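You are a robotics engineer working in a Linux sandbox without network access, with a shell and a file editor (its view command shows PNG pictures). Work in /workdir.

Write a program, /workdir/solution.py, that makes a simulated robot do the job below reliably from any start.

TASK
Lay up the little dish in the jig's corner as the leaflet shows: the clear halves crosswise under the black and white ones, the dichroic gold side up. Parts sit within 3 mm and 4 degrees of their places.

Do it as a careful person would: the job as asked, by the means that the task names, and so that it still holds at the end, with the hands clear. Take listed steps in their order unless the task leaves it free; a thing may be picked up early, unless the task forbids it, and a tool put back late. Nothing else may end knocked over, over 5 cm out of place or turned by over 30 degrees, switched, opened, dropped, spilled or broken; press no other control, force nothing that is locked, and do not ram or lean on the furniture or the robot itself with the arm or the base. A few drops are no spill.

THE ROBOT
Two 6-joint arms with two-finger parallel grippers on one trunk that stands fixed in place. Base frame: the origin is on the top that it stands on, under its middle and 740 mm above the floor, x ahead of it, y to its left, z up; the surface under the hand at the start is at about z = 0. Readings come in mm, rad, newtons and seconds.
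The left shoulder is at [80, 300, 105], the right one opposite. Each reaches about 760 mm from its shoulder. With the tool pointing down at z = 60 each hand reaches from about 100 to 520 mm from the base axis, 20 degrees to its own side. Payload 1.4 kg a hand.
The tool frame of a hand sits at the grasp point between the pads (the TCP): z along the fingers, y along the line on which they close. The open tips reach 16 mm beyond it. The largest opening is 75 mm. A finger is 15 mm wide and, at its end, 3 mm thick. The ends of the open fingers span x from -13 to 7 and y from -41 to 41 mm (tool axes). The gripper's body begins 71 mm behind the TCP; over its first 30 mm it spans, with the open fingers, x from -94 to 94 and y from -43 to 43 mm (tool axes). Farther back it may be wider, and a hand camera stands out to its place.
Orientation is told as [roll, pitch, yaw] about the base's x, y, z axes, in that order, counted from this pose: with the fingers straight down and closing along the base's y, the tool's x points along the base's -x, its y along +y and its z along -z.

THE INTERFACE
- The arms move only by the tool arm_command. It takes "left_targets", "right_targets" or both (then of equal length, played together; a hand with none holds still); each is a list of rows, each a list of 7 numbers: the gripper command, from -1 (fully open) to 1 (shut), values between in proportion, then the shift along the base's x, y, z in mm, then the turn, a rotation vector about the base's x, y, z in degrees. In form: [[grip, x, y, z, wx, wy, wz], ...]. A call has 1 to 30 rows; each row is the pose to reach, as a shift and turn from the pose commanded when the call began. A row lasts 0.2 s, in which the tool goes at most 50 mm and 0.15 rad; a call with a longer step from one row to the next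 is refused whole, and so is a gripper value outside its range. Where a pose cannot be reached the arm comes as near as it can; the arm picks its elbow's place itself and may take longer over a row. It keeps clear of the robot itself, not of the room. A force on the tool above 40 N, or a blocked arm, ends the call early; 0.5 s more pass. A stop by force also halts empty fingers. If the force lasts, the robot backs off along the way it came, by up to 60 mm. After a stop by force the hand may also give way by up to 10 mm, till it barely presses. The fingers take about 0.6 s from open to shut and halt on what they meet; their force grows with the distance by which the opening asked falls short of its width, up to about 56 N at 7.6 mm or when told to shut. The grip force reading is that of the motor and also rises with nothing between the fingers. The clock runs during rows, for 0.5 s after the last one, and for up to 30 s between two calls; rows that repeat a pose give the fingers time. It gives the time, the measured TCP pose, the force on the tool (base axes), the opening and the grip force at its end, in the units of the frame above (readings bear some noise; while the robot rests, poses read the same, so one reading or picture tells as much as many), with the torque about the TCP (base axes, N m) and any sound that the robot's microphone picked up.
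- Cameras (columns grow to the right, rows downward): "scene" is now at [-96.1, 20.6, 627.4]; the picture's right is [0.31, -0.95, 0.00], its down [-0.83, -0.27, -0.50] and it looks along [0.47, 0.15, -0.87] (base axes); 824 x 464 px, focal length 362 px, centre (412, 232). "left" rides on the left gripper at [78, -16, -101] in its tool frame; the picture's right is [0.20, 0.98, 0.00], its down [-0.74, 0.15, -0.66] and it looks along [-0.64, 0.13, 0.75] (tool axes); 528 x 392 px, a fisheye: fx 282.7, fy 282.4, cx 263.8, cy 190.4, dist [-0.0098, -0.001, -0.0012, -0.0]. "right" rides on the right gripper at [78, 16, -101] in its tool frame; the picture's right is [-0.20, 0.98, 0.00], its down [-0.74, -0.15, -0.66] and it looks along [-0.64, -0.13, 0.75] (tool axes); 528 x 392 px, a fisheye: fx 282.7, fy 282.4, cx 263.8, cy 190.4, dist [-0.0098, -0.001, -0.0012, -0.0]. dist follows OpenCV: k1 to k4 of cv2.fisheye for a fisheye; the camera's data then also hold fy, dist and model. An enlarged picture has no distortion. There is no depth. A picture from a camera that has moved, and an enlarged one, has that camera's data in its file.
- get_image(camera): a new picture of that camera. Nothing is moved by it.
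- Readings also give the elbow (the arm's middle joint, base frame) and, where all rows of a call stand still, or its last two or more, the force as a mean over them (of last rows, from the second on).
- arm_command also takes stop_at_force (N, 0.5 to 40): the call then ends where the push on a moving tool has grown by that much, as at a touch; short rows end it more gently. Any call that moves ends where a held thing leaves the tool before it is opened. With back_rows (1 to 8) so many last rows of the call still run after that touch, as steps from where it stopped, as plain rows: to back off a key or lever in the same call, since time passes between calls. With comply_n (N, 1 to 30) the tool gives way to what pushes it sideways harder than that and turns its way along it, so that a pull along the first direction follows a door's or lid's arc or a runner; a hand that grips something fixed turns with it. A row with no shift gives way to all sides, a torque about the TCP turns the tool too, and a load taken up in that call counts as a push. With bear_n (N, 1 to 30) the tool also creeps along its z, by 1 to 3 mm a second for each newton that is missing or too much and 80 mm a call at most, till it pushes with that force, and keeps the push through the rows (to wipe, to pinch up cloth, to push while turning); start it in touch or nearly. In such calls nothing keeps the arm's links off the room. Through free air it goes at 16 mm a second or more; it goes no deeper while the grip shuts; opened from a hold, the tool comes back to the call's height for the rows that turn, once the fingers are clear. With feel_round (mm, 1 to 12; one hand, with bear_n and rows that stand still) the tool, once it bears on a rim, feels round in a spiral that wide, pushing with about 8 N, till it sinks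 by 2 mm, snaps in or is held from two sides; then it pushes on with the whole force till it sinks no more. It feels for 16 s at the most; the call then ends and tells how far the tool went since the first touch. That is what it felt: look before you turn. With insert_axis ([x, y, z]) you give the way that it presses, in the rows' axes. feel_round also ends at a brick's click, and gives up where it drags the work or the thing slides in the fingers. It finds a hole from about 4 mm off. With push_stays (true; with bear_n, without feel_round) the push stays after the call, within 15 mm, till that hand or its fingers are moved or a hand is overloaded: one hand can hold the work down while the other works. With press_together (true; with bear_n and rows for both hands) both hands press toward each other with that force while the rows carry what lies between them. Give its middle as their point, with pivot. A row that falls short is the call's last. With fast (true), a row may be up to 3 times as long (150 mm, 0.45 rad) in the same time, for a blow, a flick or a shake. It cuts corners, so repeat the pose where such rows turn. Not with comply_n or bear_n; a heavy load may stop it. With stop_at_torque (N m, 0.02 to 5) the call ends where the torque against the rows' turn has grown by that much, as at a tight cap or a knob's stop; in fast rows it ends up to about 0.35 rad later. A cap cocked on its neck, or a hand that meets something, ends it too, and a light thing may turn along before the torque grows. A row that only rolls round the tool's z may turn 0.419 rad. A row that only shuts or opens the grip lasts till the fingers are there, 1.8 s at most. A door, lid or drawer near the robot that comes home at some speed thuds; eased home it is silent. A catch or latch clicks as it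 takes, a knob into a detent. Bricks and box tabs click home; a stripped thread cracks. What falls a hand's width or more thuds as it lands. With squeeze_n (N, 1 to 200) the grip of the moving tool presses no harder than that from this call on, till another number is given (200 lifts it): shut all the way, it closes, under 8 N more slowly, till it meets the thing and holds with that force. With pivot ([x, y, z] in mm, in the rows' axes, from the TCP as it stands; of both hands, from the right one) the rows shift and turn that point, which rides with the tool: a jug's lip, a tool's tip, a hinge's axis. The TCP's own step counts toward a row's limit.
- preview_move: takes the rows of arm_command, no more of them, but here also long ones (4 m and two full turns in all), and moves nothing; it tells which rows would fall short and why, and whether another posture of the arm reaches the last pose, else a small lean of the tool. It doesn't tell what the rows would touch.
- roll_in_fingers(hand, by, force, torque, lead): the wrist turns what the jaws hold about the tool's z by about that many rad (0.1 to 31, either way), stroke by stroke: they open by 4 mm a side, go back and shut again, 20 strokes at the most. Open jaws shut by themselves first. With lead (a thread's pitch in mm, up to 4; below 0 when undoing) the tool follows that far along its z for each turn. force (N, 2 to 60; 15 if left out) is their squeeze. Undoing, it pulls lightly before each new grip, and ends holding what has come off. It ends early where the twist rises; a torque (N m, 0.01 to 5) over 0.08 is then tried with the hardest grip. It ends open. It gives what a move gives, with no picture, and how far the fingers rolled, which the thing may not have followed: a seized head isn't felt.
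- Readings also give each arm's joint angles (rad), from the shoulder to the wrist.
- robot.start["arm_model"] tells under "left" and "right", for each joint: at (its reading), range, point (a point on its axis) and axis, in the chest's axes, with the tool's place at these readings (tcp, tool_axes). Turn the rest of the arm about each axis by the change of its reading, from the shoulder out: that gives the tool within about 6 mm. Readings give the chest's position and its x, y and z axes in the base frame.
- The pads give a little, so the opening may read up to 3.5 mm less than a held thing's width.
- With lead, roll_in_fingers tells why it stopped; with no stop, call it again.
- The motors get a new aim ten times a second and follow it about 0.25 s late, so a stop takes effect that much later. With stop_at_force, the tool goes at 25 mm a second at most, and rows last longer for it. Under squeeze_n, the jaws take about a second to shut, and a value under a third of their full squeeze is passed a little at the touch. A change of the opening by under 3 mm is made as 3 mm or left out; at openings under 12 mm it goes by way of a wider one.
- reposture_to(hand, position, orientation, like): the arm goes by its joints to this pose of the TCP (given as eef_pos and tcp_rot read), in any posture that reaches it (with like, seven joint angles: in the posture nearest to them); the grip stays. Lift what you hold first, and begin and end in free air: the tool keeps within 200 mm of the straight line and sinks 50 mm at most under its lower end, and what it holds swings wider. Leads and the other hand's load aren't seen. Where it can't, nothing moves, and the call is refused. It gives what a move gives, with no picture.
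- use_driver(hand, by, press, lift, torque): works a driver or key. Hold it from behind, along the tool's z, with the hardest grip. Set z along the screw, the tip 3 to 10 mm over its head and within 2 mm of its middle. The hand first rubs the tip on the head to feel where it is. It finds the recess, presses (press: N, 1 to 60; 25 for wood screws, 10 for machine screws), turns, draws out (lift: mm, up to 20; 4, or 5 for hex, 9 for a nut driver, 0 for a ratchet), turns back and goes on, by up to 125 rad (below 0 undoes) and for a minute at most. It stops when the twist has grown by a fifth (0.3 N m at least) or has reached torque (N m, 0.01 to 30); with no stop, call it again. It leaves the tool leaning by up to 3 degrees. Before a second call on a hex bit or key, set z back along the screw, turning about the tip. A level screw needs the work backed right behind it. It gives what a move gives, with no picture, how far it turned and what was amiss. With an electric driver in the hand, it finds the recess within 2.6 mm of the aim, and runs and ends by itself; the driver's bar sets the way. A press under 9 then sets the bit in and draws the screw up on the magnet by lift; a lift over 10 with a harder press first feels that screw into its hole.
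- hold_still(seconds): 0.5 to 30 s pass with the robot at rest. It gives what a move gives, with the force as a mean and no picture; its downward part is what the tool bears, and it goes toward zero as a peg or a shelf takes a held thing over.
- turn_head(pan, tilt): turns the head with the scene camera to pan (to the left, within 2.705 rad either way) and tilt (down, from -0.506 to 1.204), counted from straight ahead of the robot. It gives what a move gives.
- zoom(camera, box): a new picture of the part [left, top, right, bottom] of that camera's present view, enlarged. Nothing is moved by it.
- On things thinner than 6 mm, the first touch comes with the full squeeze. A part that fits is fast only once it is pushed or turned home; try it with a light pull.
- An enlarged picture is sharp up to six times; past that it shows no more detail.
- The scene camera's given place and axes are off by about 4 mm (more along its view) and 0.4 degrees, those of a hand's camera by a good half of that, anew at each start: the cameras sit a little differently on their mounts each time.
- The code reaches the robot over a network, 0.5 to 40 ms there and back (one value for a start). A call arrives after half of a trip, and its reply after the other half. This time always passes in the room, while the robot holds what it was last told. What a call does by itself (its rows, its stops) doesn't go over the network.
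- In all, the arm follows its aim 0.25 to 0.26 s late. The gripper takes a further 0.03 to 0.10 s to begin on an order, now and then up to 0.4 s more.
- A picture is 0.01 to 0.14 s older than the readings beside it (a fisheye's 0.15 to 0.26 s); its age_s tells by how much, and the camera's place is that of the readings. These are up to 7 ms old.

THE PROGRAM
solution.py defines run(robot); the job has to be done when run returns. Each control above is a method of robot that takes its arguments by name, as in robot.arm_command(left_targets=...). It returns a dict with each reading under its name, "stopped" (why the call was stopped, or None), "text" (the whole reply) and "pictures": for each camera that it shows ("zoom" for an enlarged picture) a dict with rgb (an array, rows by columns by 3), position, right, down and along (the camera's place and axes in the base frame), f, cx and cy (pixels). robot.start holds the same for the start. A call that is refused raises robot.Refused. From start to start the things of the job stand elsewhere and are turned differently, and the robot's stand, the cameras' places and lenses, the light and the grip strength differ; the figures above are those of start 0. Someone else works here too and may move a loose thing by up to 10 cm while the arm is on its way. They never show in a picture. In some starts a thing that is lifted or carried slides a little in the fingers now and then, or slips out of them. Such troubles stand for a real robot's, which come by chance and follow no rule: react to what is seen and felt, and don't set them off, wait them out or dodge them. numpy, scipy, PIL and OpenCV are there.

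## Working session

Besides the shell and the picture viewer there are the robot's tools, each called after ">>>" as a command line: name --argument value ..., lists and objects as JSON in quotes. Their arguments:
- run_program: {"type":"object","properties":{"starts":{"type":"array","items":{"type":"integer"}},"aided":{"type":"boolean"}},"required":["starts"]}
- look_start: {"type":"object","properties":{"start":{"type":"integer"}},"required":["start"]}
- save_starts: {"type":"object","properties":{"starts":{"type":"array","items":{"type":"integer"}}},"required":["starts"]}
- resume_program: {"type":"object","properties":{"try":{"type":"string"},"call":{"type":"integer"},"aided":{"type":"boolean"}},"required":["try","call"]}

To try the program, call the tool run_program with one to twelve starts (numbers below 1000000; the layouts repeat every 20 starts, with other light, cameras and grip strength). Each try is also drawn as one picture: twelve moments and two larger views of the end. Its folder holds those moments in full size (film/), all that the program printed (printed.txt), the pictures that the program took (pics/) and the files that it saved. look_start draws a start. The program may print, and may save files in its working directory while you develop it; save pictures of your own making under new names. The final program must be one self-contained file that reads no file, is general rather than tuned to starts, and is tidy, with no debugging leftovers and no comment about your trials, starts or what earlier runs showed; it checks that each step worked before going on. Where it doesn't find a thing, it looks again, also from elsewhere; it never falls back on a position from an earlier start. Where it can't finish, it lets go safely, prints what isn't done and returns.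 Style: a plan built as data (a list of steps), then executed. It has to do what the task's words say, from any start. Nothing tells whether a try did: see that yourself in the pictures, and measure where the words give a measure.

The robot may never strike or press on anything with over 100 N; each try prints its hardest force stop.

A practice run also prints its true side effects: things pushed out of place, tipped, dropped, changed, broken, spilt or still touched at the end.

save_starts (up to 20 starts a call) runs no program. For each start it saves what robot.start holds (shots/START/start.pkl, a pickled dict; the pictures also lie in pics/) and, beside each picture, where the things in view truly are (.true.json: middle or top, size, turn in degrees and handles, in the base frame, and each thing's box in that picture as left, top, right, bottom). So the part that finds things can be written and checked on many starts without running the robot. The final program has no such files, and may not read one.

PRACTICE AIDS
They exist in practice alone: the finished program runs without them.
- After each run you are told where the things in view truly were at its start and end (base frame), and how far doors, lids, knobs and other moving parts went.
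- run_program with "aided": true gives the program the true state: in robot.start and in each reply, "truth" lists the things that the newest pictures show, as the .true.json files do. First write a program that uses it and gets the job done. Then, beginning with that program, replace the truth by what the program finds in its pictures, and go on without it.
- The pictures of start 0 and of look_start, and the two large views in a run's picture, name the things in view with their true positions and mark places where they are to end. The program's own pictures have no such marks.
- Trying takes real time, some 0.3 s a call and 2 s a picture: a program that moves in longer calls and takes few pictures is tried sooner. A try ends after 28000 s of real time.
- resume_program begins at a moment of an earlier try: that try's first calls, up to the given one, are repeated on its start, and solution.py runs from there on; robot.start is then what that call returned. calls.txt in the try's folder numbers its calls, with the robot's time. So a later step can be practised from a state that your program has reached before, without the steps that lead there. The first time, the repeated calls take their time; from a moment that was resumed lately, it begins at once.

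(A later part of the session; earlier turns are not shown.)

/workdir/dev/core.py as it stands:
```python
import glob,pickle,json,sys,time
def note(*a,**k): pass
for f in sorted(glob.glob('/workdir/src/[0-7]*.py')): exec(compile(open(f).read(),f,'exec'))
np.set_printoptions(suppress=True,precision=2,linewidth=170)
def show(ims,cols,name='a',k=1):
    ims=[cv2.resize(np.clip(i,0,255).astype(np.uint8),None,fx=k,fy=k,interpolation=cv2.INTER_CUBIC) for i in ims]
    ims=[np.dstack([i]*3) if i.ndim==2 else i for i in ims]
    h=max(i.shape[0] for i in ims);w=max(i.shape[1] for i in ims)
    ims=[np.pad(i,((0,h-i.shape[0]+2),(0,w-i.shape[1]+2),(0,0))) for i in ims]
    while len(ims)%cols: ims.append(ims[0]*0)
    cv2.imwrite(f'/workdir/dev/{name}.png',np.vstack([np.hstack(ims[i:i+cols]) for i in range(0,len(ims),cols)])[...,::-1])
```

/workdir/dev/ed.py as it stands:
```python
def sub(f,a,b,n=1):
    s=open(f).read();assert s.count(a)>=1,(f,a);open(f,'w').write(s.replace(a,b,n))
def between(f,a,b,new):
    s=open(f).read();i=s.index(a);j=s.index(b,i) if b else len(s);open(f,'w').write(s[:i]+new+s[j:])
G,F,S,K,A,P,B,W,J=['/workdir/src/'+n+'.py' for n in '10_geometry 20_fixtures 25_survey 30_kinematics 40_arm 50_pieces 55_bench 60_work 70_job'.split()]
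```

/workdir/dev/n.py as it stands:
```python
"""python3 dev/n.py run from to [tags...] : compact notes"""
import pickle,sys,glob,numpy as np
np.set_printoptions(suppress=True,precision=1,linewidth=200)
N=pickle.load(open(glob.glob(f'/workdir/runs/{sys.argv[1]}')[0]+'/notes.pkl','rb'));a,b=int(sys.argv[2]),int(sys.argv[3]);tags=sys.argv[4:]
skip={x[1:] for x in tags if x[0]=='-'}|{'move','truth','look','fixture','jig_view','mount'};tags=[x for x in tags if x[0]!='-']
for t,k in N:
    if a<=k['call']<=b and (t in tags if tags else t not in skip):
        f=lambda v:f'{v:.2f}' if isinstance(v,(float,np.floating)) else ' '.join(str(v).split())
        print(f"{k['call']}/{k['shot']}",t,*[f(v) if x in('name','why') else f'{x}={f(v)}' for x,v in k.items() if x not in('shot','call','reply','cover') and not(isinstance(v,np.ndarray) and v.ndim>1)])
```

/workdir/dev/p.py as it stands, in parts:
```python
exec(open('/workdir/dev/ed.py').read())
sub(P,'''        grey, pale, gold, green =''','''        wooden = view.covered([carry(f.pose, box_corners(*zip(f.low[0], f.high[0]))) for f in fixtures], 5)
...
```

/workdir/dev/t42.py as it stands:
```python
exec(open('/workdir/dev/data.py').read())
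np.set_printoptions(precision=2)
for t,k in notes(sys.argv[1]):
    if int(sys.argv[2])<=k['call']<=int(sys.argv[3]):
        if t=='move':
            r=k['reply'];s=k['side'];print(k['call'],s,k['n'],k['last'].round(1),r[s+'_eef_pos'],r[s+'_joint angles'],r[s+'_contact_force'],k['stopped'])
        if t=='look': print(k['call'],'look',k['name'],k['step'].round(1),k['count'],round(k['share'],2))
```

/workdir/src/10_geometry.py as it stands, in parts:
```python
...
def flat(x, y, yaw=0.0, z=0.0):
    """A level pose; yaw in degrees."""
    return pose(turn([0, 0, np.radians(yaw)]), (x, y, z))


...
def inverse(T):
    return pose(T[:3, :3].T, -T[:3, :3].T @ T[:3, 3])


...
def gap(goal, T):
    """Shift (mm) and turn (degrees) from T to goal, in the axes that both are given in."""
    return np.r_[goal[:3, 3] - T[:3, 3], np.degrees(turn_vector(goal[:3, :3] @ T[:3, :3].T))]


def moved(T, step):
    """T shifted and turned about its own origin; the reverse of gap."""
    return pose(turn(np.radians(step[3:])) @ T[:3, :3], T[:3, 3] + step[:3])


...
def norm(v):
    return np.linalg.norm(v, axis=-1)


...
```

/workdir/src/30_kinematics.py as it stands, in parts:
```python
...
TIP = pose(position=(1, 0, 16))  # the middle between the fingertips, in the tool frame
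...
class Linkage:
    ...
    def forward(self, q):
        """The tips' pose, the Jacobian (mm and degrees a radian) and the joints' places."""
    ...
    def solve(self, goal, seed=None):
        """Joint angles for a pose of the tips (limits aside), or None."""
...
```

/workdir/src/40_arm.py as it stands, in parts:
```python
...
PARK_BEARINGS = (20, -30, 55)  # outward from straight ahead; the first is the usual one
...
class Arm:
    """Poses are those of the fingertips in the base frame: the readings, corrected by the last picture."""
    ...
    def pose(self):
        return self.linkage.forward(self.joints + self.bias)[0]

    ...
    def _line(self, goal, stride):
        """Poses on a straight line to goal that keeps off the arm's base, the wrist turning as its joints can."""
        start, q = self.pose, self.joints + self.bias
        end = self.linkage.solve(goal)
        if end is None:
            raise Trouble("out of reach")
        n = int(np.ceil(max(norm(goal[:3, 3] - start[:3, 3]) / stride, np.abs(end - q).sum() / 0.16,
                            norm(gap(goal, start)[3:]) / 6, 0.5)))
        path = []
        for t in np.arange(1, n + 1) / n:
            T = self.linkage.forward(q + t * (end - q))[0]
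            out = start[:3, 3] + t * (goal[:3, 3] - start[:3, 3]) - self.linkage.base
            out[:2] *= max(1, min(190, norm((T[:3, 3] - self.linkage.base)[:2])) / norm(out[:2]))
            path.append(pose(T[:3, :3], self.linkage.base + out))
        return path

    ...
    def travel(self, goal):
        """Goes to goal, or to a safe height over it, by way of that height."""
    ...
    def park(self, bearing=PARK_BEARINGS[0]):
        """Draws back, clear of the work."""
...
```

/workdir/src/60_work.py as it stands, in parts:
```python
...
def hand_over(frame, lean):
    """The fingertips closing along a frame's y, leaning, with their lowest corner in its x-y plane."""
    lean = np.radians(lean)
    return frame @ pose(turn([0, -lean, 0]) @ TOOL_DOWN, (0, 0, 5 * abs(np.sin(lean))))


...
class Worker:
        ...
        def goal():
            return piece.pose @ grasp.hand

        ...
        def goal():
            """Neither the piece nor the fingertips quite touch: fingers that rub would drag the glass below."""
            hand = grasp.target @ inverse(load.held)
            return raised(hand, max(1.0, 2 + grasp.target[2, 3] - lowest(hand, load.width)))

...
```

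>>> run_program --starts '[210,241,302,304,305,306,308,309,311,314,317,318]' --aided true

```text
start 210: the program ran to its end; ended at 1056 s after 714 calls; force stops 0; side effects: none; picture: runs/027_start210/film.png
truly, at the start (base frame, mm): clear glass half middle [380.0, 537.0, 21.0], turned -93.0 degrees; clear glass half middle [375.0, 447.0, 21.0], turned -93.0 degrees; black glass half middle [371.0, 357.0, 21.0], turned -93.0 degrees; white glass half middle [230.0, 1.0, 21.0], turned -115.0 degrees; broad dichroic bar middle [223.0, -86.0, 21.0], turned -115.0 degrees; slim dichroic bar middle [169.0, -61.0, 21.0], turned -115.0 degrees; dichroic oblong middle [194.0, -150.0, 21.0], turned -115.0 degrees; little dichroic square middle [139.0, -125.0, 21.0], turned -115.0 degrees; turquoise frit pebble middle [170.0, -201.0, 23.0], turned -115.0 degrees; turquoise frit pebble middle [116.0, -176.0, 23.0], turned -115.0 degrees; ribbed sheet rest middle [375.0, 447.0, 10.0], turned -93.0 degrees; lay-up leaflet middle [587.0, 210.0, 133.0], turned -87.0 degrees; sealed aqua frit jar middle [630.0, -220.0, 48.0], turned -102.0 degrees; sealed ivory frit jar middle [660.0, -320.0, 48.0], turned -82.0 degrees; ribbed offcut rest middle [188.0, -90.0, 10.0], turned -115.0 degrees
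truly, at the end (base frame, mm): clear glass half middle [315.0, 200.0, 13.0], turned 0.0 degrees; clear glass half middle [365.0, 200.0, 13.0], turned 0.0 degrees; black glass half middle [340.0, 225.0, 16.0], turned -90.0 degrees; white glass half middle [340.0, 175.0, 16.0], turned -90.0 degrees; broad dichroic bar middle [378.0, 225.0, 19.0], turned -90.0 degrees; slim dichroic bar middle [302.0, 225.0, 19.0], turned -90.0 degrees; dichroic oblong middle [349.0, 223.0, 19.0], turned -90.0 degrees; little dichroic square middle [322.0, 226.0, 19.0], turned -180.0 degrees; turquoise frit pebble middle [229.0, 3.0, 16.0], turned 133.0 degrees; turquoise frit pebble middle [116.0, -176.0, 23.0], turned -115.0 degrees; ribbed sheet rest middle [375.0, 447.0, 10.0], turned -93.0 degrees; ribbed offcut rest middle [189.0, -90.0, 10.0], turned -115.0 degrees; lay-up leaflet middle [587.0, 210.0, 133.0], turned -87.0 degrees; sealed aqua frit jar middle [630.0, -220.0, 48.0], turned -102.0 degrees; sealed ivory frit jar middle [660.0, -320.0, 48.0], turned -82.0 degrees
Starting over with this step: the clear half slipped out of the fingers.
Starting over with this step: the clear half slipped out of the fingers.
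Starting over with this step: a move was refused: row 1 steps farther than a row can; nothing moved.
Starting over with this step: a move was refused: row 1 steps farther than a row can; nothing moved.
Starting over with this step: a move was refused: row 1 steps farther than a row can; nothing moved.
Starting over with this step: a move was refused: row 1 steps farther than a row can; nothing moved.
Starting over with this step: a move was refused: row 1 steps farther than a row can; nothing moved.
Starting over with this step: a move was refused: row 1 steps farther than a row can; nothing moved.
Stopping: a move was refused: row 1 steps farther than a row can; nothing moved.
Not in place: pebble, pebble.

start 241: the program ran to its end; ended at 599 s after 417 calls; force stops 0; side effects: none; picture: runs/027_start241/film.png
truly, at the start (base frame, mm): clear glass half middle [318.0, 377.0, 21.0], turned -84.0 degrees; clear glass half middle [327.0, 287.0, 21.0], turned -84.0 degrees; black glass half middle [337.0, 198.0, 21.0], turned -84.0 degrees; white glass half middle [281.0, -171.0, 21.0], turned -66.0 degrees; broad dichroic bar middle [342.0, -234.0, 21.0], turned -66.0 degrees; slim dichroic bar middle [287.0, -259.0, 21.0], turned -66.0 degrees; dichroic oblong middle [371.0, -298.0, 21.0], turned -66.0 degrees; little dichroic square middle [316.0, -322.0, 21.0], turned -66.0 degrees; turquoise frit pebble middle [394.0, -349.0, 23.0], turned -66.0 degrees; turquoise frit pebble middle [339.0, -373.0, 23.0], turned -66.0 degrees; ribbed sheet rest middle [327.0, 287.0, 10.0], turned -84.0 degrees; ribbed offcut rest middle [322.0, -263.0, 10.0], turned -66.0 degrees; sealed aqua frit jar middle [630.0, -370.0, 48.0], turned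 -102.0 degrees; sealed ivory frit jar middle [660.0, -470.0, 48.0], turned -82.0 degrees; lay-up leaflet middle [607.0, 8.0, 133.0], turned -106.0 degrees
truly, at the end (base frame, mm): clear glass half middle [315.0, 50.0, 14.0], turned -180.0 degrees; clear glass half middle [365.0, 50.0, 14.0], turned -180.0 degrees; black glass half middle [340.0, 75.0, 17.0], turned -90.0 degrees; white glass half middle [340.0, 25.0, 17.0], turned -90.0 degrees; broad dichroic bar middle [376.0, 76.0, 20.0], turned 90.0 degrees; slim dichroic bar middle [302.0, 76.0, 20.0], turned 90.0 degrees; dichroic oblong middle [350.0, 76.0, 20.0], turned 90.0 degrees; little dichroic square middle [321.0, 75.0, 20.0], turned -90.0 degrees; turquoise frit pebble middle [365.0, 25.0, 22.0], turned -6.0 degrees; turquoise frit pebble middle [316.0, 25.0, 22.0], turned 173.0 degrees; ribbed offcut rest middle [322.0, -263.0, 10.0], turned -66.0 degrees; ribbed sheet rest middle [327.0, 287.0, 10.0], turned -84.0 degrees; sealed aqua frit jar middle [630.0, -370.0, 48.0], turned -102.0 degrees; sealed ivory frit jar middle [660.0, -470.0, 48.0], turned -82.0 degrees
The dish is laid up.

start 302: the program ran to its end; ended at 604 s after 444 calls; force stops 0; side effects: none; picture: runs/027_start302/film.png
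truly, at the start (base frame, mm): clear glass half middle [275.0, 374.0, 21.0], turned -62.0 degrees; clear glass half middle [318.0, 295.0, 21.0], turned -62.0 degrees; black glass half middle [360.0, 215.0, 21.0], turned -62.0 degrees; white glass half middle [225.0, -157.0, 21.0], turned -84.0 degrees; broad dichroic bar middle [263.0, -235.0, 21.0], turned -84.0 degrees; slim dichroic bar middle [204.0, -242.0, 21.0], turned -84.0 degrees; dichroic oblong middle [271.0, -305.0, 21.0], turned -84.0 degrees; little dichroic square middle [211.0, -311.0, 21.0], turned -84.0 degrees; turquoise frit pebble middle [277.0, -360.0, 23.0], turned -84.0 degrees; turquoise frit pebble middle [217.0, -367.0, 23.0], turned -84.0 degrees; ribbed sheet rest middle [318.0, 295.0, 10.0], turned -62.0 degrees; ribbed offcut rest middle [235.0, -256.0, 10.0], turned -84.0 degrees; sealed aqua frit jar middle [630.0, -420.0, 48.0], turned -102.0 degrees; lay-up leaflet middle [561.0, 3.0, 133.0], turned -90.0 degrees; sealed ivory frit jar middle [660.0, -520.0, 48.0], turned -82.0 degrees
truly, at the end (base frame, mm): clear glass half middle [315.0, 0.0, 14.0], turned 180.0 degrees; clear glass half middle [365.0, 0.0, 14.0], turned -180.0 degrees; black glass half middle [340.0, 25.0, 17.0], turned -90.0 degrees; white glass half middle [340.0, -25.0, 17.0], turned -90.0 degrees; broad dichroic bar middle [376.0, 25.0, 20.0], turned 90.0 degrees; slim dichroic bar middle [303.0, 25.0, 20.0], turned 90.0 degrees; dichroic oblong middle [350.0, 26.0, 20.0], turned -90.0 degrees; little dichroic square middle [323.0, 25.0, 20.0], turned 180.0 degrees; turquoise frit pebble middle [366.0, -24.0, 22.0], turned -23.0 degrees; turquoise frit pebble middle [315.0, -25.0, 22.0], turned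 -112.0 degrees; ribbed sheet rest middle [318.0, 295.0, 10.0], turned -62.0 degrees; ribbed offcut rest middle [235.0, -256.0, 10.0], turned -84.0 degrees; sealed aqua frit jar middle [630.0, -420.0, 48.0], turned -102.0 degrees; sealed ivory frit jar middle [660.0, -520.0, 48.0], turned -82.0 degrees
Starting over with this step: the square slipped out of the fingers.
The dish is laid up.

start 304: the program ran to its end; ended at 736 s after 511 calls; force stops 0; side effects: none; picture: runs/027_start304/film.png
truly, at the start (base frame, mm): clear glass half middle [286.0, 474.0, 21.0], turned -99.0 degrees; clear glass half middle [272.0, 385.0, 21.0], turned -99.0 degrees; black glass half middle [258.0, 296.0, 21.0], turned -99.0 degrees; white glass half middle [170.0, -8.0, 21.0], turned -66.0 degrees; broad dichroic bar middle [231.0, -71.0, 21.0], turned -66.0 degrees; slim dichroic bar middle [177.0, -96.0, 21.0], turned -66.0 degrees; dichroic oblong middle [260.0, -135.0, 21.0], turned -66.0 degrees; little dichroic square middle [206.0, -159.0, 21.0], turned -66.0 degrees; turquoise frit pebble middle [283.0, -186.0, 23.0], turned -66.0 degrees; turquoise frit pebble middle [229.0, -210.0, 23.0], turned -66.0 degrees; lay-up leaflet middle [547.0, 196.0, 133.0], turned -76.0 degrees; ribbed sheet rest middle [272.0, 385.0, 10.0], turned -99.0 degrees; sealed aqua frit jar middle [630.0, -320.0, 48.0], turned -102.0 degrees; ribbed offcut rest middle [211.0, -100.0, 10.0], turned -66.0 degrees; sealed ivory frit jar middle [660.0, -420.0, 48.0], turned -82.0 degrees
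truly, at the end (base frame, mm): clear glass half middle [315.0, 100.0, 14.0], turned -180.0 degrees; clear glass half middle [365.0, 100.0, 14.0], turned 180.0 degrees; black glass half middle [340.0, 125.0, 17.0], turned -90.0 degrees; white glass half middle [340.0, 75.0, 17.0], turned 90.0 degrees; broad dichroic bar middle [377.0, 126.0, 20.0], turned -90.0 degrees; slim dichroic bar middle [303.0, 125.0, 20.0], turned -90.0 degrees; dichroic oblong middle [350.0, 126.0, 20.0], turned -90.0 degrees; little dichroic square middle [322.0, 126.0, 20.0], turned 1.0 degrees; turquoise frit pebble middle [365.0, 75.0, 22.0], turned 111.0 degrees; turquoise frit pebble middle [315.0, 75.0, 22.0], turned 144.0 degrees; ribbed sheet rest middle [272.0, 385.0, 10.0], turned -99.0 degrees; ribbed offcut rest middle [211.0, -100.0, 10.0], turned -66.0 degrees; lay-up leaflet middle [547.0, 196.0, 133.0], turned -76.0 degrees; sealed aqua frit jar middle [630.0, -320.0, 48.0], turned -102.0 degrees; sealed ivory frit jar middle [660.0, -420.0, 48.0], turned -82.0 degrees
Starting over with this step: the clear half slipped out of the fingers.
Starting over with this step: the broad bar slipped out of the fingers.
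The dish is laid up.

start 305: the program ran to its end; ended at 684 s after 449 calls; force stops 0; side effects: none; picture: runs/027_start305/film.png
truly, at the start (base frame, mm): clear glass half middle [371.0, 321.0, 21.0], turned -88.0 degrees; clear glass half middle [374.0, 231.0, 21.0], turned -88.0 degrees; black glass half middle [376.0, 141.0, 21.0], turned -88.0 degrees; white glass half middle [285.0, -200.0, 21.0], turned -115.0 degrees; broad dichroic bar middle [278.0, -287.0, 21.0], turned -115.0 degrees; slim dichroic bar middle [224.0, -261.0, 21.0], turned -115.0 degrees; dichroic oblong middle [249.0, -350.0, 21.0], turned -115.0 degrees; little dichroic square middle [194.0, -325.0, 21.0], turned -115.0 degrees; turquoise frit pebble middle [225.0, -401.0, 23.0], turned -115.0 degrees; ribbed sheet rest middle [374.0, 231.0, 10.0], turned -88.0 degrees; ribbed offcut rest middle [243.0, -290.0, 10.0], turned -115.0 degrees; sealed aqua frit jar middle [630.0, -420.0, 48.0], turned -102.0 degrees; lay-up leaflet middle [610.0, 84.0, 133.0], turned -85.0 degrees; sealed ivory frit jar middle [660.0, -520.0, 48.0], turned -82.0 degrees
truly, at the end (base frame, mm): clear glass half middle [315.0, 0.0, 14.0], turned 180.0 degrees; clear glass half middle [365.0, 0.0, 14.0], turned 180.0 degrees; black glass half middle [340.0, 25.0, 17.0], turned -90.0 degrees; white glass half middle [340.0, -25.0, 17.0], turned -90.0 degrees; broad dichroic bar middle [376.0, 26.0, 20.0], turned -90.0 degrees; slim dichroic bar middle [302.0, 27.0, 20.0], turned -90.0 degrees; dichroic oblong middle [349.0, 26.0, 20.0], turned -90.0 degrees; little dichroic square middle [322.0, 25.0, 20.0], turned 180.0 degrees; turquoise frit pebble middle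 [314.0, -25.0, 22.0], turned -113.0 degrees; turquoise frit pebble middle [365.0, -24.0, 22.0], turned 126.0 degrees; ribbed offcut rest middle [243.0, -290.0, 10.0], turned -115.0 degrees; ribbed sheet rest middle [374.0, 231.0, 10.0], turned -88.0 degrees; sealed aqua frit jar middle [630.0, -420.0, 48.0], turned -102.0 degrees; sealed ivory frit jar middle [660.0, -520.0, 48.0], turned -82.0 degrees; lay-up leaflet middle [610.0, 84.0, 133.0], turned -85.0 degrees
Starting over with this step: the clear half slipped out of the fingers.
Starting over with this step: the black half slipped out of the fingers.
The dish is laid up.

start 306: the program ran to its end; ended at 630 s after 453 calls; force stops 0; side effects: none; picture: runs/027_start306/film.png
truly, at the start (base frame, mm): clear glass half middle [237.0, 393.0, 21.0], turned -86.0 degrees; clear glass half middle [243.0, 303.0, 21.0], turned -86.0 degrees; black glass half middle [249.0, 213.0, 21.0], turned -86.0 degrees; white glass half middle [290.0, -153.0, 21.0], turned -71.0 degrees; broad dichroic bar middle [345.0, -221.0, 21.0], turned -71.0 degrees; slim dichroic bar middle [289.0, -241.0, 21.0], turned -71.0 degrees; dichroic oblong middle [368.0, -287.0, 21.0], turned -71.0 degrees; little dichroic square middle [312.0, -307.0, 21.0], turned -71.0 degrees; turquoise frit pebble middle [387.0, -340.0, 23.0], turned -71.0 degrees; turquoise frit pebble middle [330.0, -359.0, 23.0], turned -71.0 degrees; ribbed offcut rest middle [323.0, -248.0, 10.0], turned -71.0 degrees; lay-up leaflet middle [525.0, 164.0, 133.0], turned -86.0 degrees; ribbed sheet rest middle [243.0, 303.0, 10.0], turned -86.0 degrees; sealed aqua frit jar middle [580.0, -370.0, 48.0], turned -102.0 degrees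; sealed ivory frit jar middle [610.0, -470.0, 48.0], turned -82.0 degrees
truly, at the end (base frame, mm): clear glass half middle [265.0, 50.0, 14.0], turned 180.0 degrees; clear glass half middle [315.0, 50.0, 14.0], turned 180.0 degrees; black glass half middle [290.0, 75.0, 17.0], turned -90.0 degrees; white glass half middle [290.0, 25.0, 17.0], turned -90.0 degrees; broad dichroic bar middle [326.0, 74.0, 20.0], turned 90.0 degrees; slim dichroic bar middle [251.0, 75.0, 20.0], turned 90.0 degrees; dichroic oblong middle [299.0, 75.0, 20.0], turned -90.0 degrees; little dichroic square middle [272.0, 75.0, 20.0], turned -180.0 degrees; turquoise frit pebble middle [317.0, 25.0, 22.0], turned -12.0 degrees; turquoise frit pebble middle [266.0, 26.0, 22.0], turned -135.0 degrees; ribbed sheet rest middle [243.0, 303.0, 10.0], turned -86.0 degrees; ribbed offcut rest middle [323.0, -248.0, 10.0], turned -71.0 degrees; sealed aqua frit jar middle [580.0, -370.0, 48.0], turned -102.0 degrees; lay-up leaflet middle [525.0, 164.0, 133.0], turned -86.0 degrees; sealed ivory frit jar middle [610.0, -470.0, 48.0], turned -82.0 degrees
Starting over with this step: the clear half slipped out of the fingers.
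The dish is laid up.

start 308: the program ran to its end; ended at 698 s after 501 calls; force stops 0; side effects: none; picture: runs/027_start308/film.png
truly, at the start (base frame, mm): clear glass half middle [391.0, 379.0, 21.0], turned -89.0 degrees; clear glass half middle [393.0, 289.0, 21.0], turned -89.0 degrees; black glass half middle [394.0, 199.0, 21.0], turned -89.0 degrees; white glass half middle [332.0, -159.0, 21.0], turned -74.0 degrees; broad dichroic bar middle [384.0, -229.0, 21.0], turned -74.0 degrees; slim dichroic bar middle [326.0, -246.0, 21.0], turned -74.0 degrees; dichroic oblong middle [403.0, -296.0, 21.0], turned -74.0 degrees; little dichroic square middle [346.0, -313.0, 21.0], turned -74.0 degrees; turquoise frit pebble middle [419.0, -350.0, 23.0], turned -74.0 degrees; turquoise frit pebble middle [361.0, -367.0, 23.0], turned -74.0 degrees; ribbed sheet rest middle [393.0, 289.0, 10.0], turned -89.0 degrees; ribbed offcut rest middle [360.0, -255.0, 10.0], turned -74.0 degrees; lay-up leaflet middle [597.0, 154.0, 133.0], turned -97.0 degrees; sealed aqua frit jar middle [630.0, -370.0, 48.0], turned -102.0 degrees; sealed ivory frit jar middle [660.0, -470.0, 48.0], turned -82.0 degrees
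truly, at the end (base frame, mm): clear glass half middle [315.0, 50.0, 14.0], turned -180.0 degrees; clear glass half middle [365.0, 50.0, 14.0], turned -180.0 degrees; black glass half middle [340.0, 75.0, 17.0], turned -90.0 degrees; white glass half middle [340.0, 25.0, 17.0], turned -90.0 degrees; broad dichroic bar middle [377.0, 76.0, 20.0], turned 90.0 degrees; slim dichroic bar middle [302.0, 77.0, 20.0], turned 90.0 degrees; dichroic oblong middle [349.0, 75.0, 20.0], turned -90.0 degrees; little dichroic square middle [323.0, 76.0, 20.0], turned -180.0 degrees; turquoise frit pebble middle [366.0, 25.0, 22.0], turned -14.0 degrees; turquoise frit pebble middle [314.0, 26.0, 22.0], turned -44.0 degrees; ribbed offcut rest middle [360.0, -255.0, 10.0], turned -74.0 degrees; ribbed sheet rest middle [393.0, 289.0, 10.0], turned -89.0 degrees; sealed aqua frit jar middle [630.0, -370.0, 48.0], turned -102.0 degrees; lay-up leaflet middle [597.0, 154.0, 133.0], turned -97.0 degrees; sealed ivory frit jar middle [660.0, -470.0, 48.0], turned -82.0 degrees
The dish is laid up.

start 309: the program ran to its end; ended at 714 s after 527 calls; force stops 0; side effects: none; picture: runs/027_start309/film.png
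truly, at the start (base frame, mm): clear glass half middle [248.0, 399.0, 21.0], turned -60.0 degrees; clear glass half middle [294.0, 321.0, 21.0], turned -60.0 degrees; black glass half middle [339.0, 243.0, 21.0], turned -60.0 degrees; white glass half middle [202.0, -147.0, 21.0], turned -60.0 degrees; broad dichroic bar middle [269.0, -203.0, 21.0], turned -60.0 degrees; slim dichroic bar middle [217.0, -233.0, 21.0], turned -60.0 degrees; dichroic oblong middle [303.0, -264.0, 21.0], turned -60.0 degrees; little dichroic square middle [251.0, -294.0, 21.0], turned -60.0 degrees; turquoise frit pebble middle [331.0, -313.0, 23.0], turned -60.0 degrees; turquoise frit pebble middle [279.0, -343.0, 23.0], turned -60.0 degrees; ribbed sheet rest middle [294.0, 321.0, 10.0], turned -60.0 degrees; ribbed offcut rest middle [252.0, -234.0, 10.0], turned -60.0 degrees; sealed aqua frit jar middle [630.0, -370.0, 48.0], turned -102.0 degrees; lay-up leaflet middle [602.0, -43.0, 133.0], turned -100.0 degrees; sealed ivory frit jar middle [660.0, -470.0, 48.0], turned -82.0 degrees
truly, at the end (base frame, mm): clear glass half middle [315.0, 50.0, 14.0], turned -180.0 degrees; clear glass half middle [365.0, 50.0, 14.0], turned -180.0 degrees; black glass half middle [340.0, 75.0, 17.0], turned -90.0 degrees; white glass half middle [340.0, 25.0, 17.0], turned -90.0 degrees; broad dichroic bar middle [375.0, 76.0, 20.0], turned 90.0 degrees; slim dichroic bar middle [302.0, 75.0, 20.0], turned 90.0 degrees; dichroic oblong middle [348.0, 77.0, 20.0], turned 90.0 degrees; little dichroic square middle [322.0, 75.0, 20.0], turned -90.0 degrees; turquoise frit pebble middle [366.0, 25.0, 22.0], turned 0.0 degrees; turquoise frit pebble middle [316.0, 26.0, 22.0], turned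 179.0 degrees; ribbed sheet rest middle [294.0, 321.0, 10.0], turned -60.0 degrees; ribbed offcut rest middle [252.0, -234.0, 10.0], turned -60.0 degrees; sealed aqua frit jar middle [630.0, -370.0, 48.0], turned -102.0 degrees; sealed ivory frit jar middle [660.0, -470.0, 48.0], turned -82.0 degrees
The dish is laid up.

start 311: the program ran to its end; ended at 923 s after 618 calls; force stops 0; side effects: none; picture: runs/027_start311/film.png
truly, at the start (base frame, mm): clear glass half middle [243.0, 546.0, 21.0], turned -93.0 degrees; clear glass half middle [239.0, 456.0, 21.0], turned -93.0 degrees; black glass half middle [235.0, 366.0, 21.0], turned -93.0 degrees; white glass half middle [280.0, 21.0, 21.0], turned -92.0 degrees; broad dichroic bar middle [307.0, -62.0, 21.0], turned -92.0 degrees; slim dichroic bar middle [247.0, -60.0, 21.0], turned -92.0 degrees; dichroic oblong middle [305.0, -132.0, 21.0], turned -92.0 degrees; little dichroic square middle [245.0, -130.0, 21.0], turned -92.0 degrees; turquoise frit pebble middle [303.0, -188.0, 23.0], turned -92.0 degrees; turquoise frit pebble middle [243.0, -186.0, 23.0], turned -92.0 degrees; lay-up leaflet middle [598.0, 165.0, 133.0], turned -88.0 degrees; ribbed sheet rest middle [239.0, 456.0, 10.0], turned -93.0 degrees; sealed aqua frit jar middle [630.0, -220.0, 48.0], turned -102.0 degrees; sealed ivory frit jar middle [660.0, -320.0, 48.0], turned -82.0 degrees; ribbed offcut rest middle [277.0, -79.0, 10.0], turned -92.0 degrees
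truly, at the end (base frame, mm): clear glass half middle [315.0, 200.0, 14.0], turned -180.0 degrees; clear glass half middle [365.0, 200.0, 14.0], turned 180.0 degrees; black glass half middle [340.0, 225.0, 17.0], turned -90.0 degrees; white glass half middle [340.0, 175.0, 17.0], turned -90.0 degrees; broad dichroic bar middle [377.0, 225.0, 20.0], turned -90.0 degrees; slim dichroic bar middle [303.0, 224.0, 20.0], turned -90.0 degrees; dichroic oblong middle [348.0, 224.0, 20.0], turned -90.0 degrees; little dichroic square middle [324.0, 226.0, 20.0], turned 0.0 degrees; turquoise frit pebble middle [364.0, 174.0, 22.0], turned -63.0 degrees; turquoise frit pebble middle [315.0, 175.0, 22.0], turned 118.0 degrees; ribbed sheet rest middle [239.0, 456.0, 10.0], turned -93.0 degrees; ribbed offcut rest middle [277.0, -79.0, 10.0], turned -92.0 degrees; lay-up leaflet middle [598.0, 165.0, 133.0], turned -88.0 degrees; sealed aqua frit jar middle [630.0, -220.0, 48.0], turned -102.0 degrees; sealed ivory frit jar middle [660.0, -320.0, 48.0], turned -82.0 degrees
Starting over with this step: the clear half slipped out of the fingers.
Starting over with this step: the clear half slipped out of the fingers.
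Starting over with this step: the clear half slipped out of the fingers.
The dish is laid up.

start 314: the program ran to its end; ended at 610 s after 437 calls; force stops 0; side effects: none; picture: runs/027_start314/film.png
truly, at the start (base frame, mm): clear glass half middle [312.0, 382.0, 21.0], turned -117.0 degrees; clear glass half middle [271.0, 302.0, 21.0], turned -117.0 degrees; black glass half middle [230.0, 222.0, 21.0], turned -117.0 degrees; white glass half middle [195.0, -191.0, 21.0], turned -62.0 degrees; broad dichroic bar middle [260.0, -249.0, 21.0], turned -62.0 degrees; slim dichroic bar middle [207.0, -278.0, 21.0], turned -62.0 degrees; dichroic oblong middle [292.0, -311.0, 21.0], turned -62.0 degrees; little dichroic square middle [239.0, -339.0, 21.0], turned -62.0 degrees; turquoise frit pebble middle [319.0, -361.0, 23.0], turned -62.0 degrees; turquoise frit pebble middle [266.0, -389.0, 23.0], turned -62.0 degrees; ribbed sheet rest middle [271.0, 302.0, 10.0], turned -117.0 degrees; ribbed offcut rest middle [242.0, -279.0, 10.0], turned -62.0 degrees; lay-up leaflet middle [521.0, 130.0, 133.0], turned -87.0 degrees; sealed aqua frit jar middle [580.0, -370.0, 48.0], turned -102.0 degrees; sealed ivory frit jar middle [610.0, -470.0, 48.0], turned -82.0 degrees
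truly, at the end (base frame, mm): clear glass half middle [265.0, 50.0, 14.0], turned 180.0 degrees; clear glass half middle [315.0, 50.0, 14.0], turned -180.0 degrees; black glass half middle [290.0, 75.0, 17.0], turned -90.0 degrees; white glass half middle [290.0, 25.0, 17.0], turned -90.0 degrees; broad dichroic bar middle [327.0, 75.0, 20.0], turned 90.0 degrees; slim dichroic bar middle [251.0, 75.0, 20.0], turned 90.0 degrees; dichroic oblong middle [299.0, 75.0, 20.0], turned 90.0 degrees; little dichroic square middle [272.0, 75.0, 20.0], turned -90.0 degrees; turquoise frit pebble middle [315.0, 25.0, 22.0], turned -2.0 degrees; turquoise frit pebble middle [265.0, 26.0, 22.0], turned -123.0 degrees; ribbed sheet rest middle [271.0, 302.0, 10.0], turned -117.0 degrees; ribbed offcut rest middle [241.0, -279.0, 10.0], turned -62.0 degrees; sealed aqua frit jar middle [580.0, -370.0, 48.0], turned -102.0 degrees; lay-up leaflet middle [521.0, 130.0, 133.0], turned -87.0 degrees; sealed ivory frit jar middle [610.0, -470.0, 48.0], turned -82.0 degrees
The dish is laid up.

start 317: the program ran to its end; ended at 633 s after 445 calls; force stops 0; side effects: none; picture: runs/027_start317/film.png
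truly, at the start (base frame, mm): clear glass half middle [347.0, 519.0, 21.0], turned -74.0 degrees; clear glass half middle [372.0, 432.0, 21.0], turned -74.0 degrees; black glass half middle [398.0, 346.0, 21.0], turned -74.0 degrees; white glass half middle [259.0, -43.0, 21.0], turned -99.0 degrees; broad dichroic bar middle [276.0, -128.0, 21.0], turned -99.0 degrees; slim dichroic bar middle [217.0, -119.0, 21.0], turned -99.0 degrees; dichroic oblong middle [266.0, -197.0, 21.0], turned -99.0 degrees; little dichroic square middle [206.0, -188.0, 21.0], turned -99.0 degrees; turquoise frit pebble middle [257.0, -253.0, 23.0], turned -99.0 degrees; turquoise frit pebble middle [198.0, -244.0, 23.0], turned -99.0 degrees; ribbed sheet rest middle [372.0, 432.0, 10.0], turned -74.0 degrees; sealed aqua frit jar middle [630.0, -270.0, 48.0], turned -102.0 degrees; ribbed offcut rest middle [244.0, -141.0, 10.0], turned -99.0 degrees; lay-up leaflet middle [627.0, 180.0, 133.0], turned -83.0 degrees; sealed ivory frit jar middle [660.0, -370.0, 48.0], turned -82.0 degrees
truly, at the end (base frame, mm): clear glass half middle [315.0, 150.0, 14.0], turned -180.0 degrees; clear glass half middle [365.0, 150.0, 14.0], turned -180.0 degrees; black glass half middle [340.0, 175.0, 17.0], turned -90.0 degrees; white glass half middle [340.0, 125.0, 17.0], turned -90.0 degrees; broad dichroic bar middle [376.0, 175.0, 20.0], turned -90.0 degrees; slim dichroic bar middle [303.0, 175.0, 20.0], turned -90.0 degrees; dichroic oblong middle [349.0, 175.0, 20.0], turned 90.0 degrees; little dichroic square middle [323.0, 176.0, 20.0], turned 0.0 degrees; turquoise frit pebble middle [366.0, 127.0, 22.0], turned 104.0 degrees; turquoise frit pebble middle [315.0, 124.0, 22.0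], turned 141.0 degrees; ribbed sheet rest middle [372.0, 432.0, 10.0], turned -74.0 degrees; ribbed offcut rest middle [244.0, -141.0, 10.0], turned -99.0 degrees; sealed aqua frit jar middle [630.0, -270.0, 48.0], turned -102.0 degrees; lay-up leaflet middle [627.0, 180.0, 133.0], turned -83.0 degrees; sealed ivory frit jar middle [660.0, -370.0, 48.0], turned -82.0 degrees
Starting over with this step: the white half slipped out of the fingers.
The dish is laid up.

start 318: the program ran to its end; ended at 622 s after 462 calls; force stops 0; side effects: none; picture: runs/027_start318/film.png
truly, at the start (base frame, mm): clear glass half middle [257.0, 379.0, 21.0], turned -65.0 degrees; clear glass half middle [296.0, 298.0, 21.0], turned -65.0 degrees; black glass half middle [335.0, 217.0, 21.0], turned -65.0 degrees; white glass half middle [404.0, -121.0, 21.0], turned -106.0 degrees; broad dichroic bar middle [410.0, -208.0, 21.0], turned -106.0 degrees; slim dichroic bar middle [353.0, -192.0, 21.0], turned -106.0 degrees; dichroic oblong middle [391.0, -276.0, 21.0], turned -106.0 degrees; little dichroic square middle [333.0, -259.0, 21.0], turned -106.0 degrees; turquoise frit pebble middle [375.0, -330.0, 23.0], turned -106.0 degrees; turquoise frit pebble middle [318.0, -313.0, 23.0], turned -106.0 degrees; ribbed offcut rest middle [377.0, -217.0, 10.0], turned -106.0 degrees; ribbed sheet rest middle [296.0, 298.0, 10.0], turned -65.0 degrees; sealed aqua frit jar middle [630.0, -370.0, 48.0], turned -102.0 degrees; lay-up leaflet middle [611.0, 134.0, 133.0], turned -91.0 degrees; sealed ivory frit jar middle [660.0, -470.0, 48.0], turned -82.0 degrees
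truly, at the end (base frame, mm): clear glass half middle [315.0, 50.0, 14.0], turned -180.0 degrees; clear glass half middle [365.0, 50.0, 14.0], turned 180.0 degrees; black glass half middle [340.0, 75.0, 17.0], turned -90.0 degrees; white glass half middle [340.0, 25.0, 17.0], turned -90.0 degrees; broad dichroic bar middle [376.0, 75.0, 20.0], turned -90.0 degrees; slim dichroic bar middle [302.0, 75.0, 20.0], turned -90.0 degrees; dichroic oblong middle [350.0, 76.0, 20.0], turned -90.0 degrees; little dichroic square middle [322.0, 75.0, 20.0], turned -179.0 degrees; turquoise frit pebble middle [314.0, 25.0, 22.0], turned 164.0 degrees; turquoise frit pebble middle [365.0, 26.0, 22.0], turned -15.0 degrees; ribbed sheet rest middle [296.0, 298.0, 10.0], turned -65.0 degrees; ribbed offcut rest middle [376.0, -217.0, 10.0], turned -106.0 degrees; sealed aqua frit jar middle [630.0, -370.0, 48.0], turned -102.0 degrees; lay-up leaflet middle [611.0, 134.0, 133.0], turned -91.0 degrees; sealed ivory frit jar middle [660.0, -470.0, 48.0], turned -82.0 degrees
The dish is laid up.
```

```bash
cd /workdir && python3 dev/n.py 027_start210 600 720 -hidden | grep -v confirm | cut -c1-200 | tail -32; python3 dev/t42.py 027_start210 670 720 | cut -c1-220 | tail -22; tail -4 runs/027_start210/calls.txt | cut -c1-400
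```

```text
618/213 released pebble at=[ 226.6 -155. 24.2] tips=23.76
627/218 search pebble over=0 radius=85 pro=1.00 contra=0.00 at=[222.2 -5.7 12. ] yaw=-0.00 tilt=0.00
627/218 search pebble over=180 radius=85 pro=0.00 contra=1.00 at=[220.1 -5.7 12. ] yaw=-0.00 tilt=0.00
627/218 search pebble over=90 radius=85 pro=1.00 contra=0.00 at=[217.6 -4.7 12. ] yaw=150.32 tilt=0.00
628/219 state errors=[('cle', 0.0, 0.0, 0.0), ('cle', 0.0, 0.0, 0.0), ('bla', 0.0, 0.2, 1.3), ('whi', 0.2, 0.0, -0.3), ('bro', 0.1, -1.3, 0.4), ('sli', 0.7, 0.4, 0.3), ('obl', 1.9, 0.3, -0.1), ('squ',
628/219 grasp pebble side=left shift=0 angle=0 gap=8.00 lean=0 risk=0 foot=0.50 at=[222.2 -5.7 12. ] to=[356. 167.9 18. ]
635/221 steer k=1.00 off=[-0. -0.4 1.3 0.1 -0.1 -0.3] strain=1.76
637/222 steer k=1.00 off=[-0.5 0.4 1.3 -0.2 -0.3 -0.1] strain=1.19
639/223 steer k=1.10 off=[-0.8 0.8 -0.7 0.2 -0. -0.1] strain=0.59
644/223 gripped pebble opening=14.30 off=[ 0. -0. 0.9] tips=-0.00
645/223 TROUBLE a move was refused: row 1 steps farther than a row can; nothing moved
647/223 released pebble at=[ 225.7 -153. 24.1] tips=22.33
656/228 search pebble over=0 radius=85 pro=1.00 contra=0.00 at=[221.9 -5.1 12. ] yaw=-0.00 tilt=0.00
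656/228 search pebble over=180 radius=85 pro=0.00 contra=1.00 at=[219.8 -5.1 12. ] yaw=-0.00 tilt=0.00
656/228 search pebble over=90 radius=85 pro=1.00 contra=0.00 at=[217.1 -6.2 12. ] yaw=-149.91 tilt=0.00
657/229 state errors=[('cle', 0.0, 0.0, 0.0), ('cle', 0.0, 0.0, 0.0), ('bla', 0.0, 0.3, 1.3), ('whi', 0.0, 0.0, 0.1), ('bro', 0.1, -1.3, 0.4), ('sli', 0.5, 0.4, 0.2), ('obl', 2.0, 0.3, 0.1), ('squ', -
657/229 grasp pebble side=left shift=0 angle=0 gap=8.00 lean=0 risk=0 foot=0.50 at=[221.9 -5.1 12. ] to=[356. 167.9 18. ]
664/231 steer k=1.00 off=[ 0.1 0.9 1.5 0. -0.2 -0.1] strain=1.67
666/232 steer k=1.00 off=[-0. -1.1 -0.2 -0.2 -0. -0.1] strain=-0.09
672/232 gripped pebble opening=14.40 off=[-0.3 0.5 0.8] tips=-0.00
673/232 TROUBLE a move was refused: row 1 steps farther than a row can; nothing moved
675/232 released pebble at=[ 225.7 -154.9 24.2] tips=22.04
684/237 search pebble over=0 radius=85 pro=1.00 contra=0.00 at=[220.4 -5.5 12. ] yaw=-0.00 tilt=0.00
684/237 search pebble over=180 radius=85 pro=0.00 contra=1.00 at=[218.2 -5.4 12. ] yaw=-0.00 tilt=0.00
684/237 search pebble over=90 radius=85 pro=1.00 contra=0.00 at=[215.9 -4.5 12. ] yaw=150.19 tilt=0.00
685/238 state errors=[('cle', 0.0, 0.0, 0.0), ('cle', 0.0, 0.0, 0.0), ('bla', 0.1, 0.1, 0.4), ('whi', 0.1, 0.0, -0.1), ('bro', 0.1, -1.3, 0.5), ('sli', 0.7, 0.4, 0.3), ('obl', 1.9, 0.3, -0.3), ('squ',
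685/238 grasp pebble side=left shift=0 angle=0 gap=8.00 lean=0 risk=0 foot=0.50 at=[220.4 -5.5 12. ] to=[356. 167.9 18. ]
692/240 steer k=1.00 off=[-0.6 -0.7 0.9 -0.2 -0.3 -0. ] strain=0.76
694/241 steer k=1.00 off=[-0.6 0.5 0.8 0.1 -0.1 -0.5] strain=0.29
700/241 gripped pebble opening=14.40 off=[-0.4 -0.5 0.1] tips=-0.00
701/241 TROUBLE a move was refused: row 1 steps farther than a row can; nothing moved
703/241 released pebble at=[ 224.5 -154.5 23.7] tips=22.41
686 left 3 [-1.  0.  0.  0.  0.  0.  0.] [253.7, 383.9, 149.6] [-0.4, 0.024, 0.0, 1.726, 1.489, 1.569, -0.047] [-0.8, -0.6, -0.2] None
687 left 25 [  -1.    -9.5 -298.5  -58.7   -7.2    1.8 -140.6] [244.8, 86.2, 90.7] [0.997, 0.206, 0.0, 1.747, 1.292, 1.567, -1.107] [-1.3, 2.2, -1.0] None
688 left 6 [ -1.   -4.4 -64.7 -13.3  -1.5   1.6 -29.4] [239.7, 23.4, 79.0] [1.126, 0.319, 0.0, 1.641, 1.271, 1.566, -1.491] [-3.2, 6.8, -1.6] None
689 look rest [-1.1  2.3 -2.3  0.5 -0.1  0.4] 286 0.93
690 left 3 [0.1 0.  0.  0.  0.  0.  0. ] [239.8, 21.7, 78.4] [1.127, 0.325, 0.0, 1.635, 1.271, 1.566, -1.491] [0.6, 0.3, -0.1] None
691 left 6 [  0.1   1.3  -1.9 -35.5  -0.    0.1  -0.3] [241.4, 18.9, 44.2] [1.127, 0.358, 0.0, 1.73, 1.138, 1.566, -1.492] [0.1, -0.5, 1.2] None
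692 look rest [-0.3 -0.4  0.2 -0.  -0.1 -0.3] 267 0.88
693 left 3 [  0.1   1.    1.  -15.    0.2   0.3   0.1] [241.6, 19.9, 29.5] [1.124, 0.375, 0.0, 1.766, 1.089, 1.564, -1.503] [-0.7, -0.6, 0.8] None
694 look rest [-0.3  0.1  0.5 -0.  -0.1 -0.1] 232 0.87
695 left 2 [ 0.1 -0.   0.  -3.  -0.   0.  -0. ] [241.5, 19.7, 28.4] [1.124, 0.377, 0.0, 1.768, 1.086, 1.564, -1.501] [-0.8, -0.1, 3.0] None
696 left 2 [ 0.1 -0.   0.  -3.  -0.   0.  -0. ] [241.6, 19.6, 28.3] [1.124, 0.377, 0.0, 1.768, 1.086, 1.564, -1.501] [-1.6, -0.7, 3.7] None
697 left 2 [ 0.1 -0.   0.  -3.  -0.   0.  -0. ] [241.6, 19.5, 28.3] [1.124, 0.377, 0.0, 1.768, 1.084, 1.564, -1.501] [-0.3, -1.3, 6.1] None
698 left 2 [ 0.1  0.3 -0.7  7.9 -0.3 -0.1 -0. ] [241.5, 19.6, 28.6] [1.124, 0.377, 0.0, 1.768, 1.086, 1.564, -1.501] [0.0, 0.8, -0.1] None
699 left 3 [0.7 0.  0.  0.  0.  0.  0. ] [241.6, 19.6, 28.6] [1.124, 0.377, 0.0, 1.768, 1.086, 1.564, -1.501] [-1.5, 1.2, 1.1] None
700 left 3 [1. 0. 0. 0. 0. 0. 0.] [241.6, 19.6, 28.6] [1.124, 0.377, 0.0, 1.768, 1.086, 1.564, -1.501] [0.3, 0.5, 0.9] None
701 left 4 [ 1.  -0.1  0.3 35.9 -0.  -0.  -0. ] [242.1, 20.1, 58.5] [1.122, 0.349, 0.0, 1.682, 1.203, 1.564, -1.503] [-0.2, -0.1, -1.4] None
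702 left 6 [  1.   -0.3   0.6 -29.    0.3   0.1  -0. ] [241.8, 20.4, 34.5] [1.124, 0.368, 0.0, 1.754, 1.108, 1.564, -1.501] [-0.3, -0.4, 0.9] None
703 left 3 [0.4 0.  0.  0.  0.  0.  0. ] [241.5, 20.5, 33.2] [1.124, 0.374, 0.0, 1.754, 1.107, 1.564, -1.501] [-0.1, -0.5, 0.7] None
704 left 4 [ 0.4  0.3 -0.6 16.6 -0.3 -0.1 -0. ] [241.3, 20.4, 45.6] [1.124, 0.361, 0.0, 1.719, 1.157, 1.564, -1.503] [-1.5, 3.1, -2.0] None
705 left 5 [ 0.4 -0.1  0.3 46.5 -0.  -0.  -0. ] [242.2, 20.4, 93.0] [1.122, 0.33, 0.0, 1.571, 1.335, 1.564, -1.504] [-1.1, 0.6, -0.6] None
706 left 25 [  0.4  13.3 300.2  49.3   7.8  -3.7 140.7] [256.1, 320.5, 144.0] [-0.054, -0.04, 0.0, 1.81, 1.463, 1.571, -0.222] [-2.3, -0.1, -0.6] None
707 left 6 [ 0.4 -2.  62.9  5.4  0.8  0.4 29.5] [253.1, 383.1, 149.7] [-0.398, 0.016, 0.0, 1.733, 1.485, 1.569, -0.047] [-1.6, 0.1, 0.4] None
704 1047.2 s arm_command
705 1048.7 s arm_command
706 1054.3 s arm_command
707 1056.0 s arm_command
```

```bash
cd /workdir && cat > /tmp/e.py <<'E'
exec(open('/workdir/dev/ed.py').read())
sub(A,'''        n = int(np.ceil(max(norm(goal[:3, 3] - start[:3, 3]) / stride, np.abs(end - q).sum() / 0.16,
                            norm(gap(goal, start)[3:]) / 6, 0.5)))
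''','''        stages = [self.linkage.forward(joints)[0] for joints in np.linspace(q, end, 5)]
        turning = 4 * max(norm(gap(b, a)[3:]) for a, b in zip(stages, stages[1:]))
        n = int(np.ceil(max(norm(goal[:3, 3] - start[:3, 3]) / stride, np.abs(end - q).sum() / 0.16, turning / 6, 0.5)))
''')
E
python3 /tmp/e.py; cat > dev/t65.py <<'E'
"""random travels: are all rows within the limits?"""
exec(open('/workdir/dev/data.py').read())
class R:
    class Refused(Exception): pass
start=pickle.load(open('/workdir/shots/10/start.pkl','rb'));R.start=start
rng=np.random.default_rng(1);worst=np.zeros(2);bad=0;n=0;fails=0;minr=999;lowz=99
for side in('left','right'):
    a=Arm(R,side)
    def cmd(rows,first_grip=None,**k):
        global worst,bad,n
        rows=np.array(rows);T=[np.eye(4)]+[moved(np.eye(4),r) for r in rows]
        s=np.array([gap(b,c) for b,c in zip(T[1:],T)]);w=np.array([norm(s[:,:3]).max(),np.radians(norm(s[:,3:]).max())])
        worst=np.maximum(worst,w);bad+=w[0]>50 or w[1]>.15 or len(rows)>30;n+=1
        q=a.joints
        for r in rows:
            q2=a.linkage.solve(moved(a.linkage.forward(a.joints)[0]@inverse(TIP),r)@TIP,q);q=q if q2 is None else q2
        a.joints=q
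    a._command=cmd;a.reply=dict(start,stopped=None);sg=np.sign(a.linkage.base[1])
    for _ in range(350):
        g=hand_over(flat(rng.uniform(100,500),sg*rng.uniform(-200,600),rng.uniform(0,360),rng.uniform(40,100)),rng.choice([0,0,0,8,-16,16,-35,45]))
        room,cl=a.linkage.room(g)
        if room<.02 or cl<60 or norm((g[:3,3]-a.linkage.base)[:2])>540: continue
        try: a.travel(g)
        except Trouble as t: fails+=1;print(t,a.pose[:3,3],g[:3,3])
        if rng.random()<.3: a.park(rng.choice(PARK_BEARINGS))
print(n,bad,worst,fails)
E
python3 dev/t65.py | tail
```

```text
Traceback (most recent call last):
  File "/workdir/dev/t65.py", line 25, in <module>
    if rng.random()<.3: a.park(rng.choice(PARK_BEARINGS))
                        ~~~~~~^^^^^^^^^^^^^^^^^^^^^^^^^^^
  File "/workdir/src/40_arm.py", line 166, in park
    self.picture()
    ~~~~~~~~~~~~^^
  File "/workdir/src/40_arm.py", line 186, in picture
    view = View(self.robot.get_image(camera=self.side)["pictures"][self.side])
                ^^^^^^^^^^^^^^^^^^^^
AttributeError: type object 'R' has no attribute 'get_image'
```

```bash
cd /workdir && sed -i 's/a._command=cmd;/a._command=cmd;a.mount_match=1;/' dev/t65.py && python3 dev/t65.py | tail
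```

```text
633 0 [40.35  0.11] 0
```

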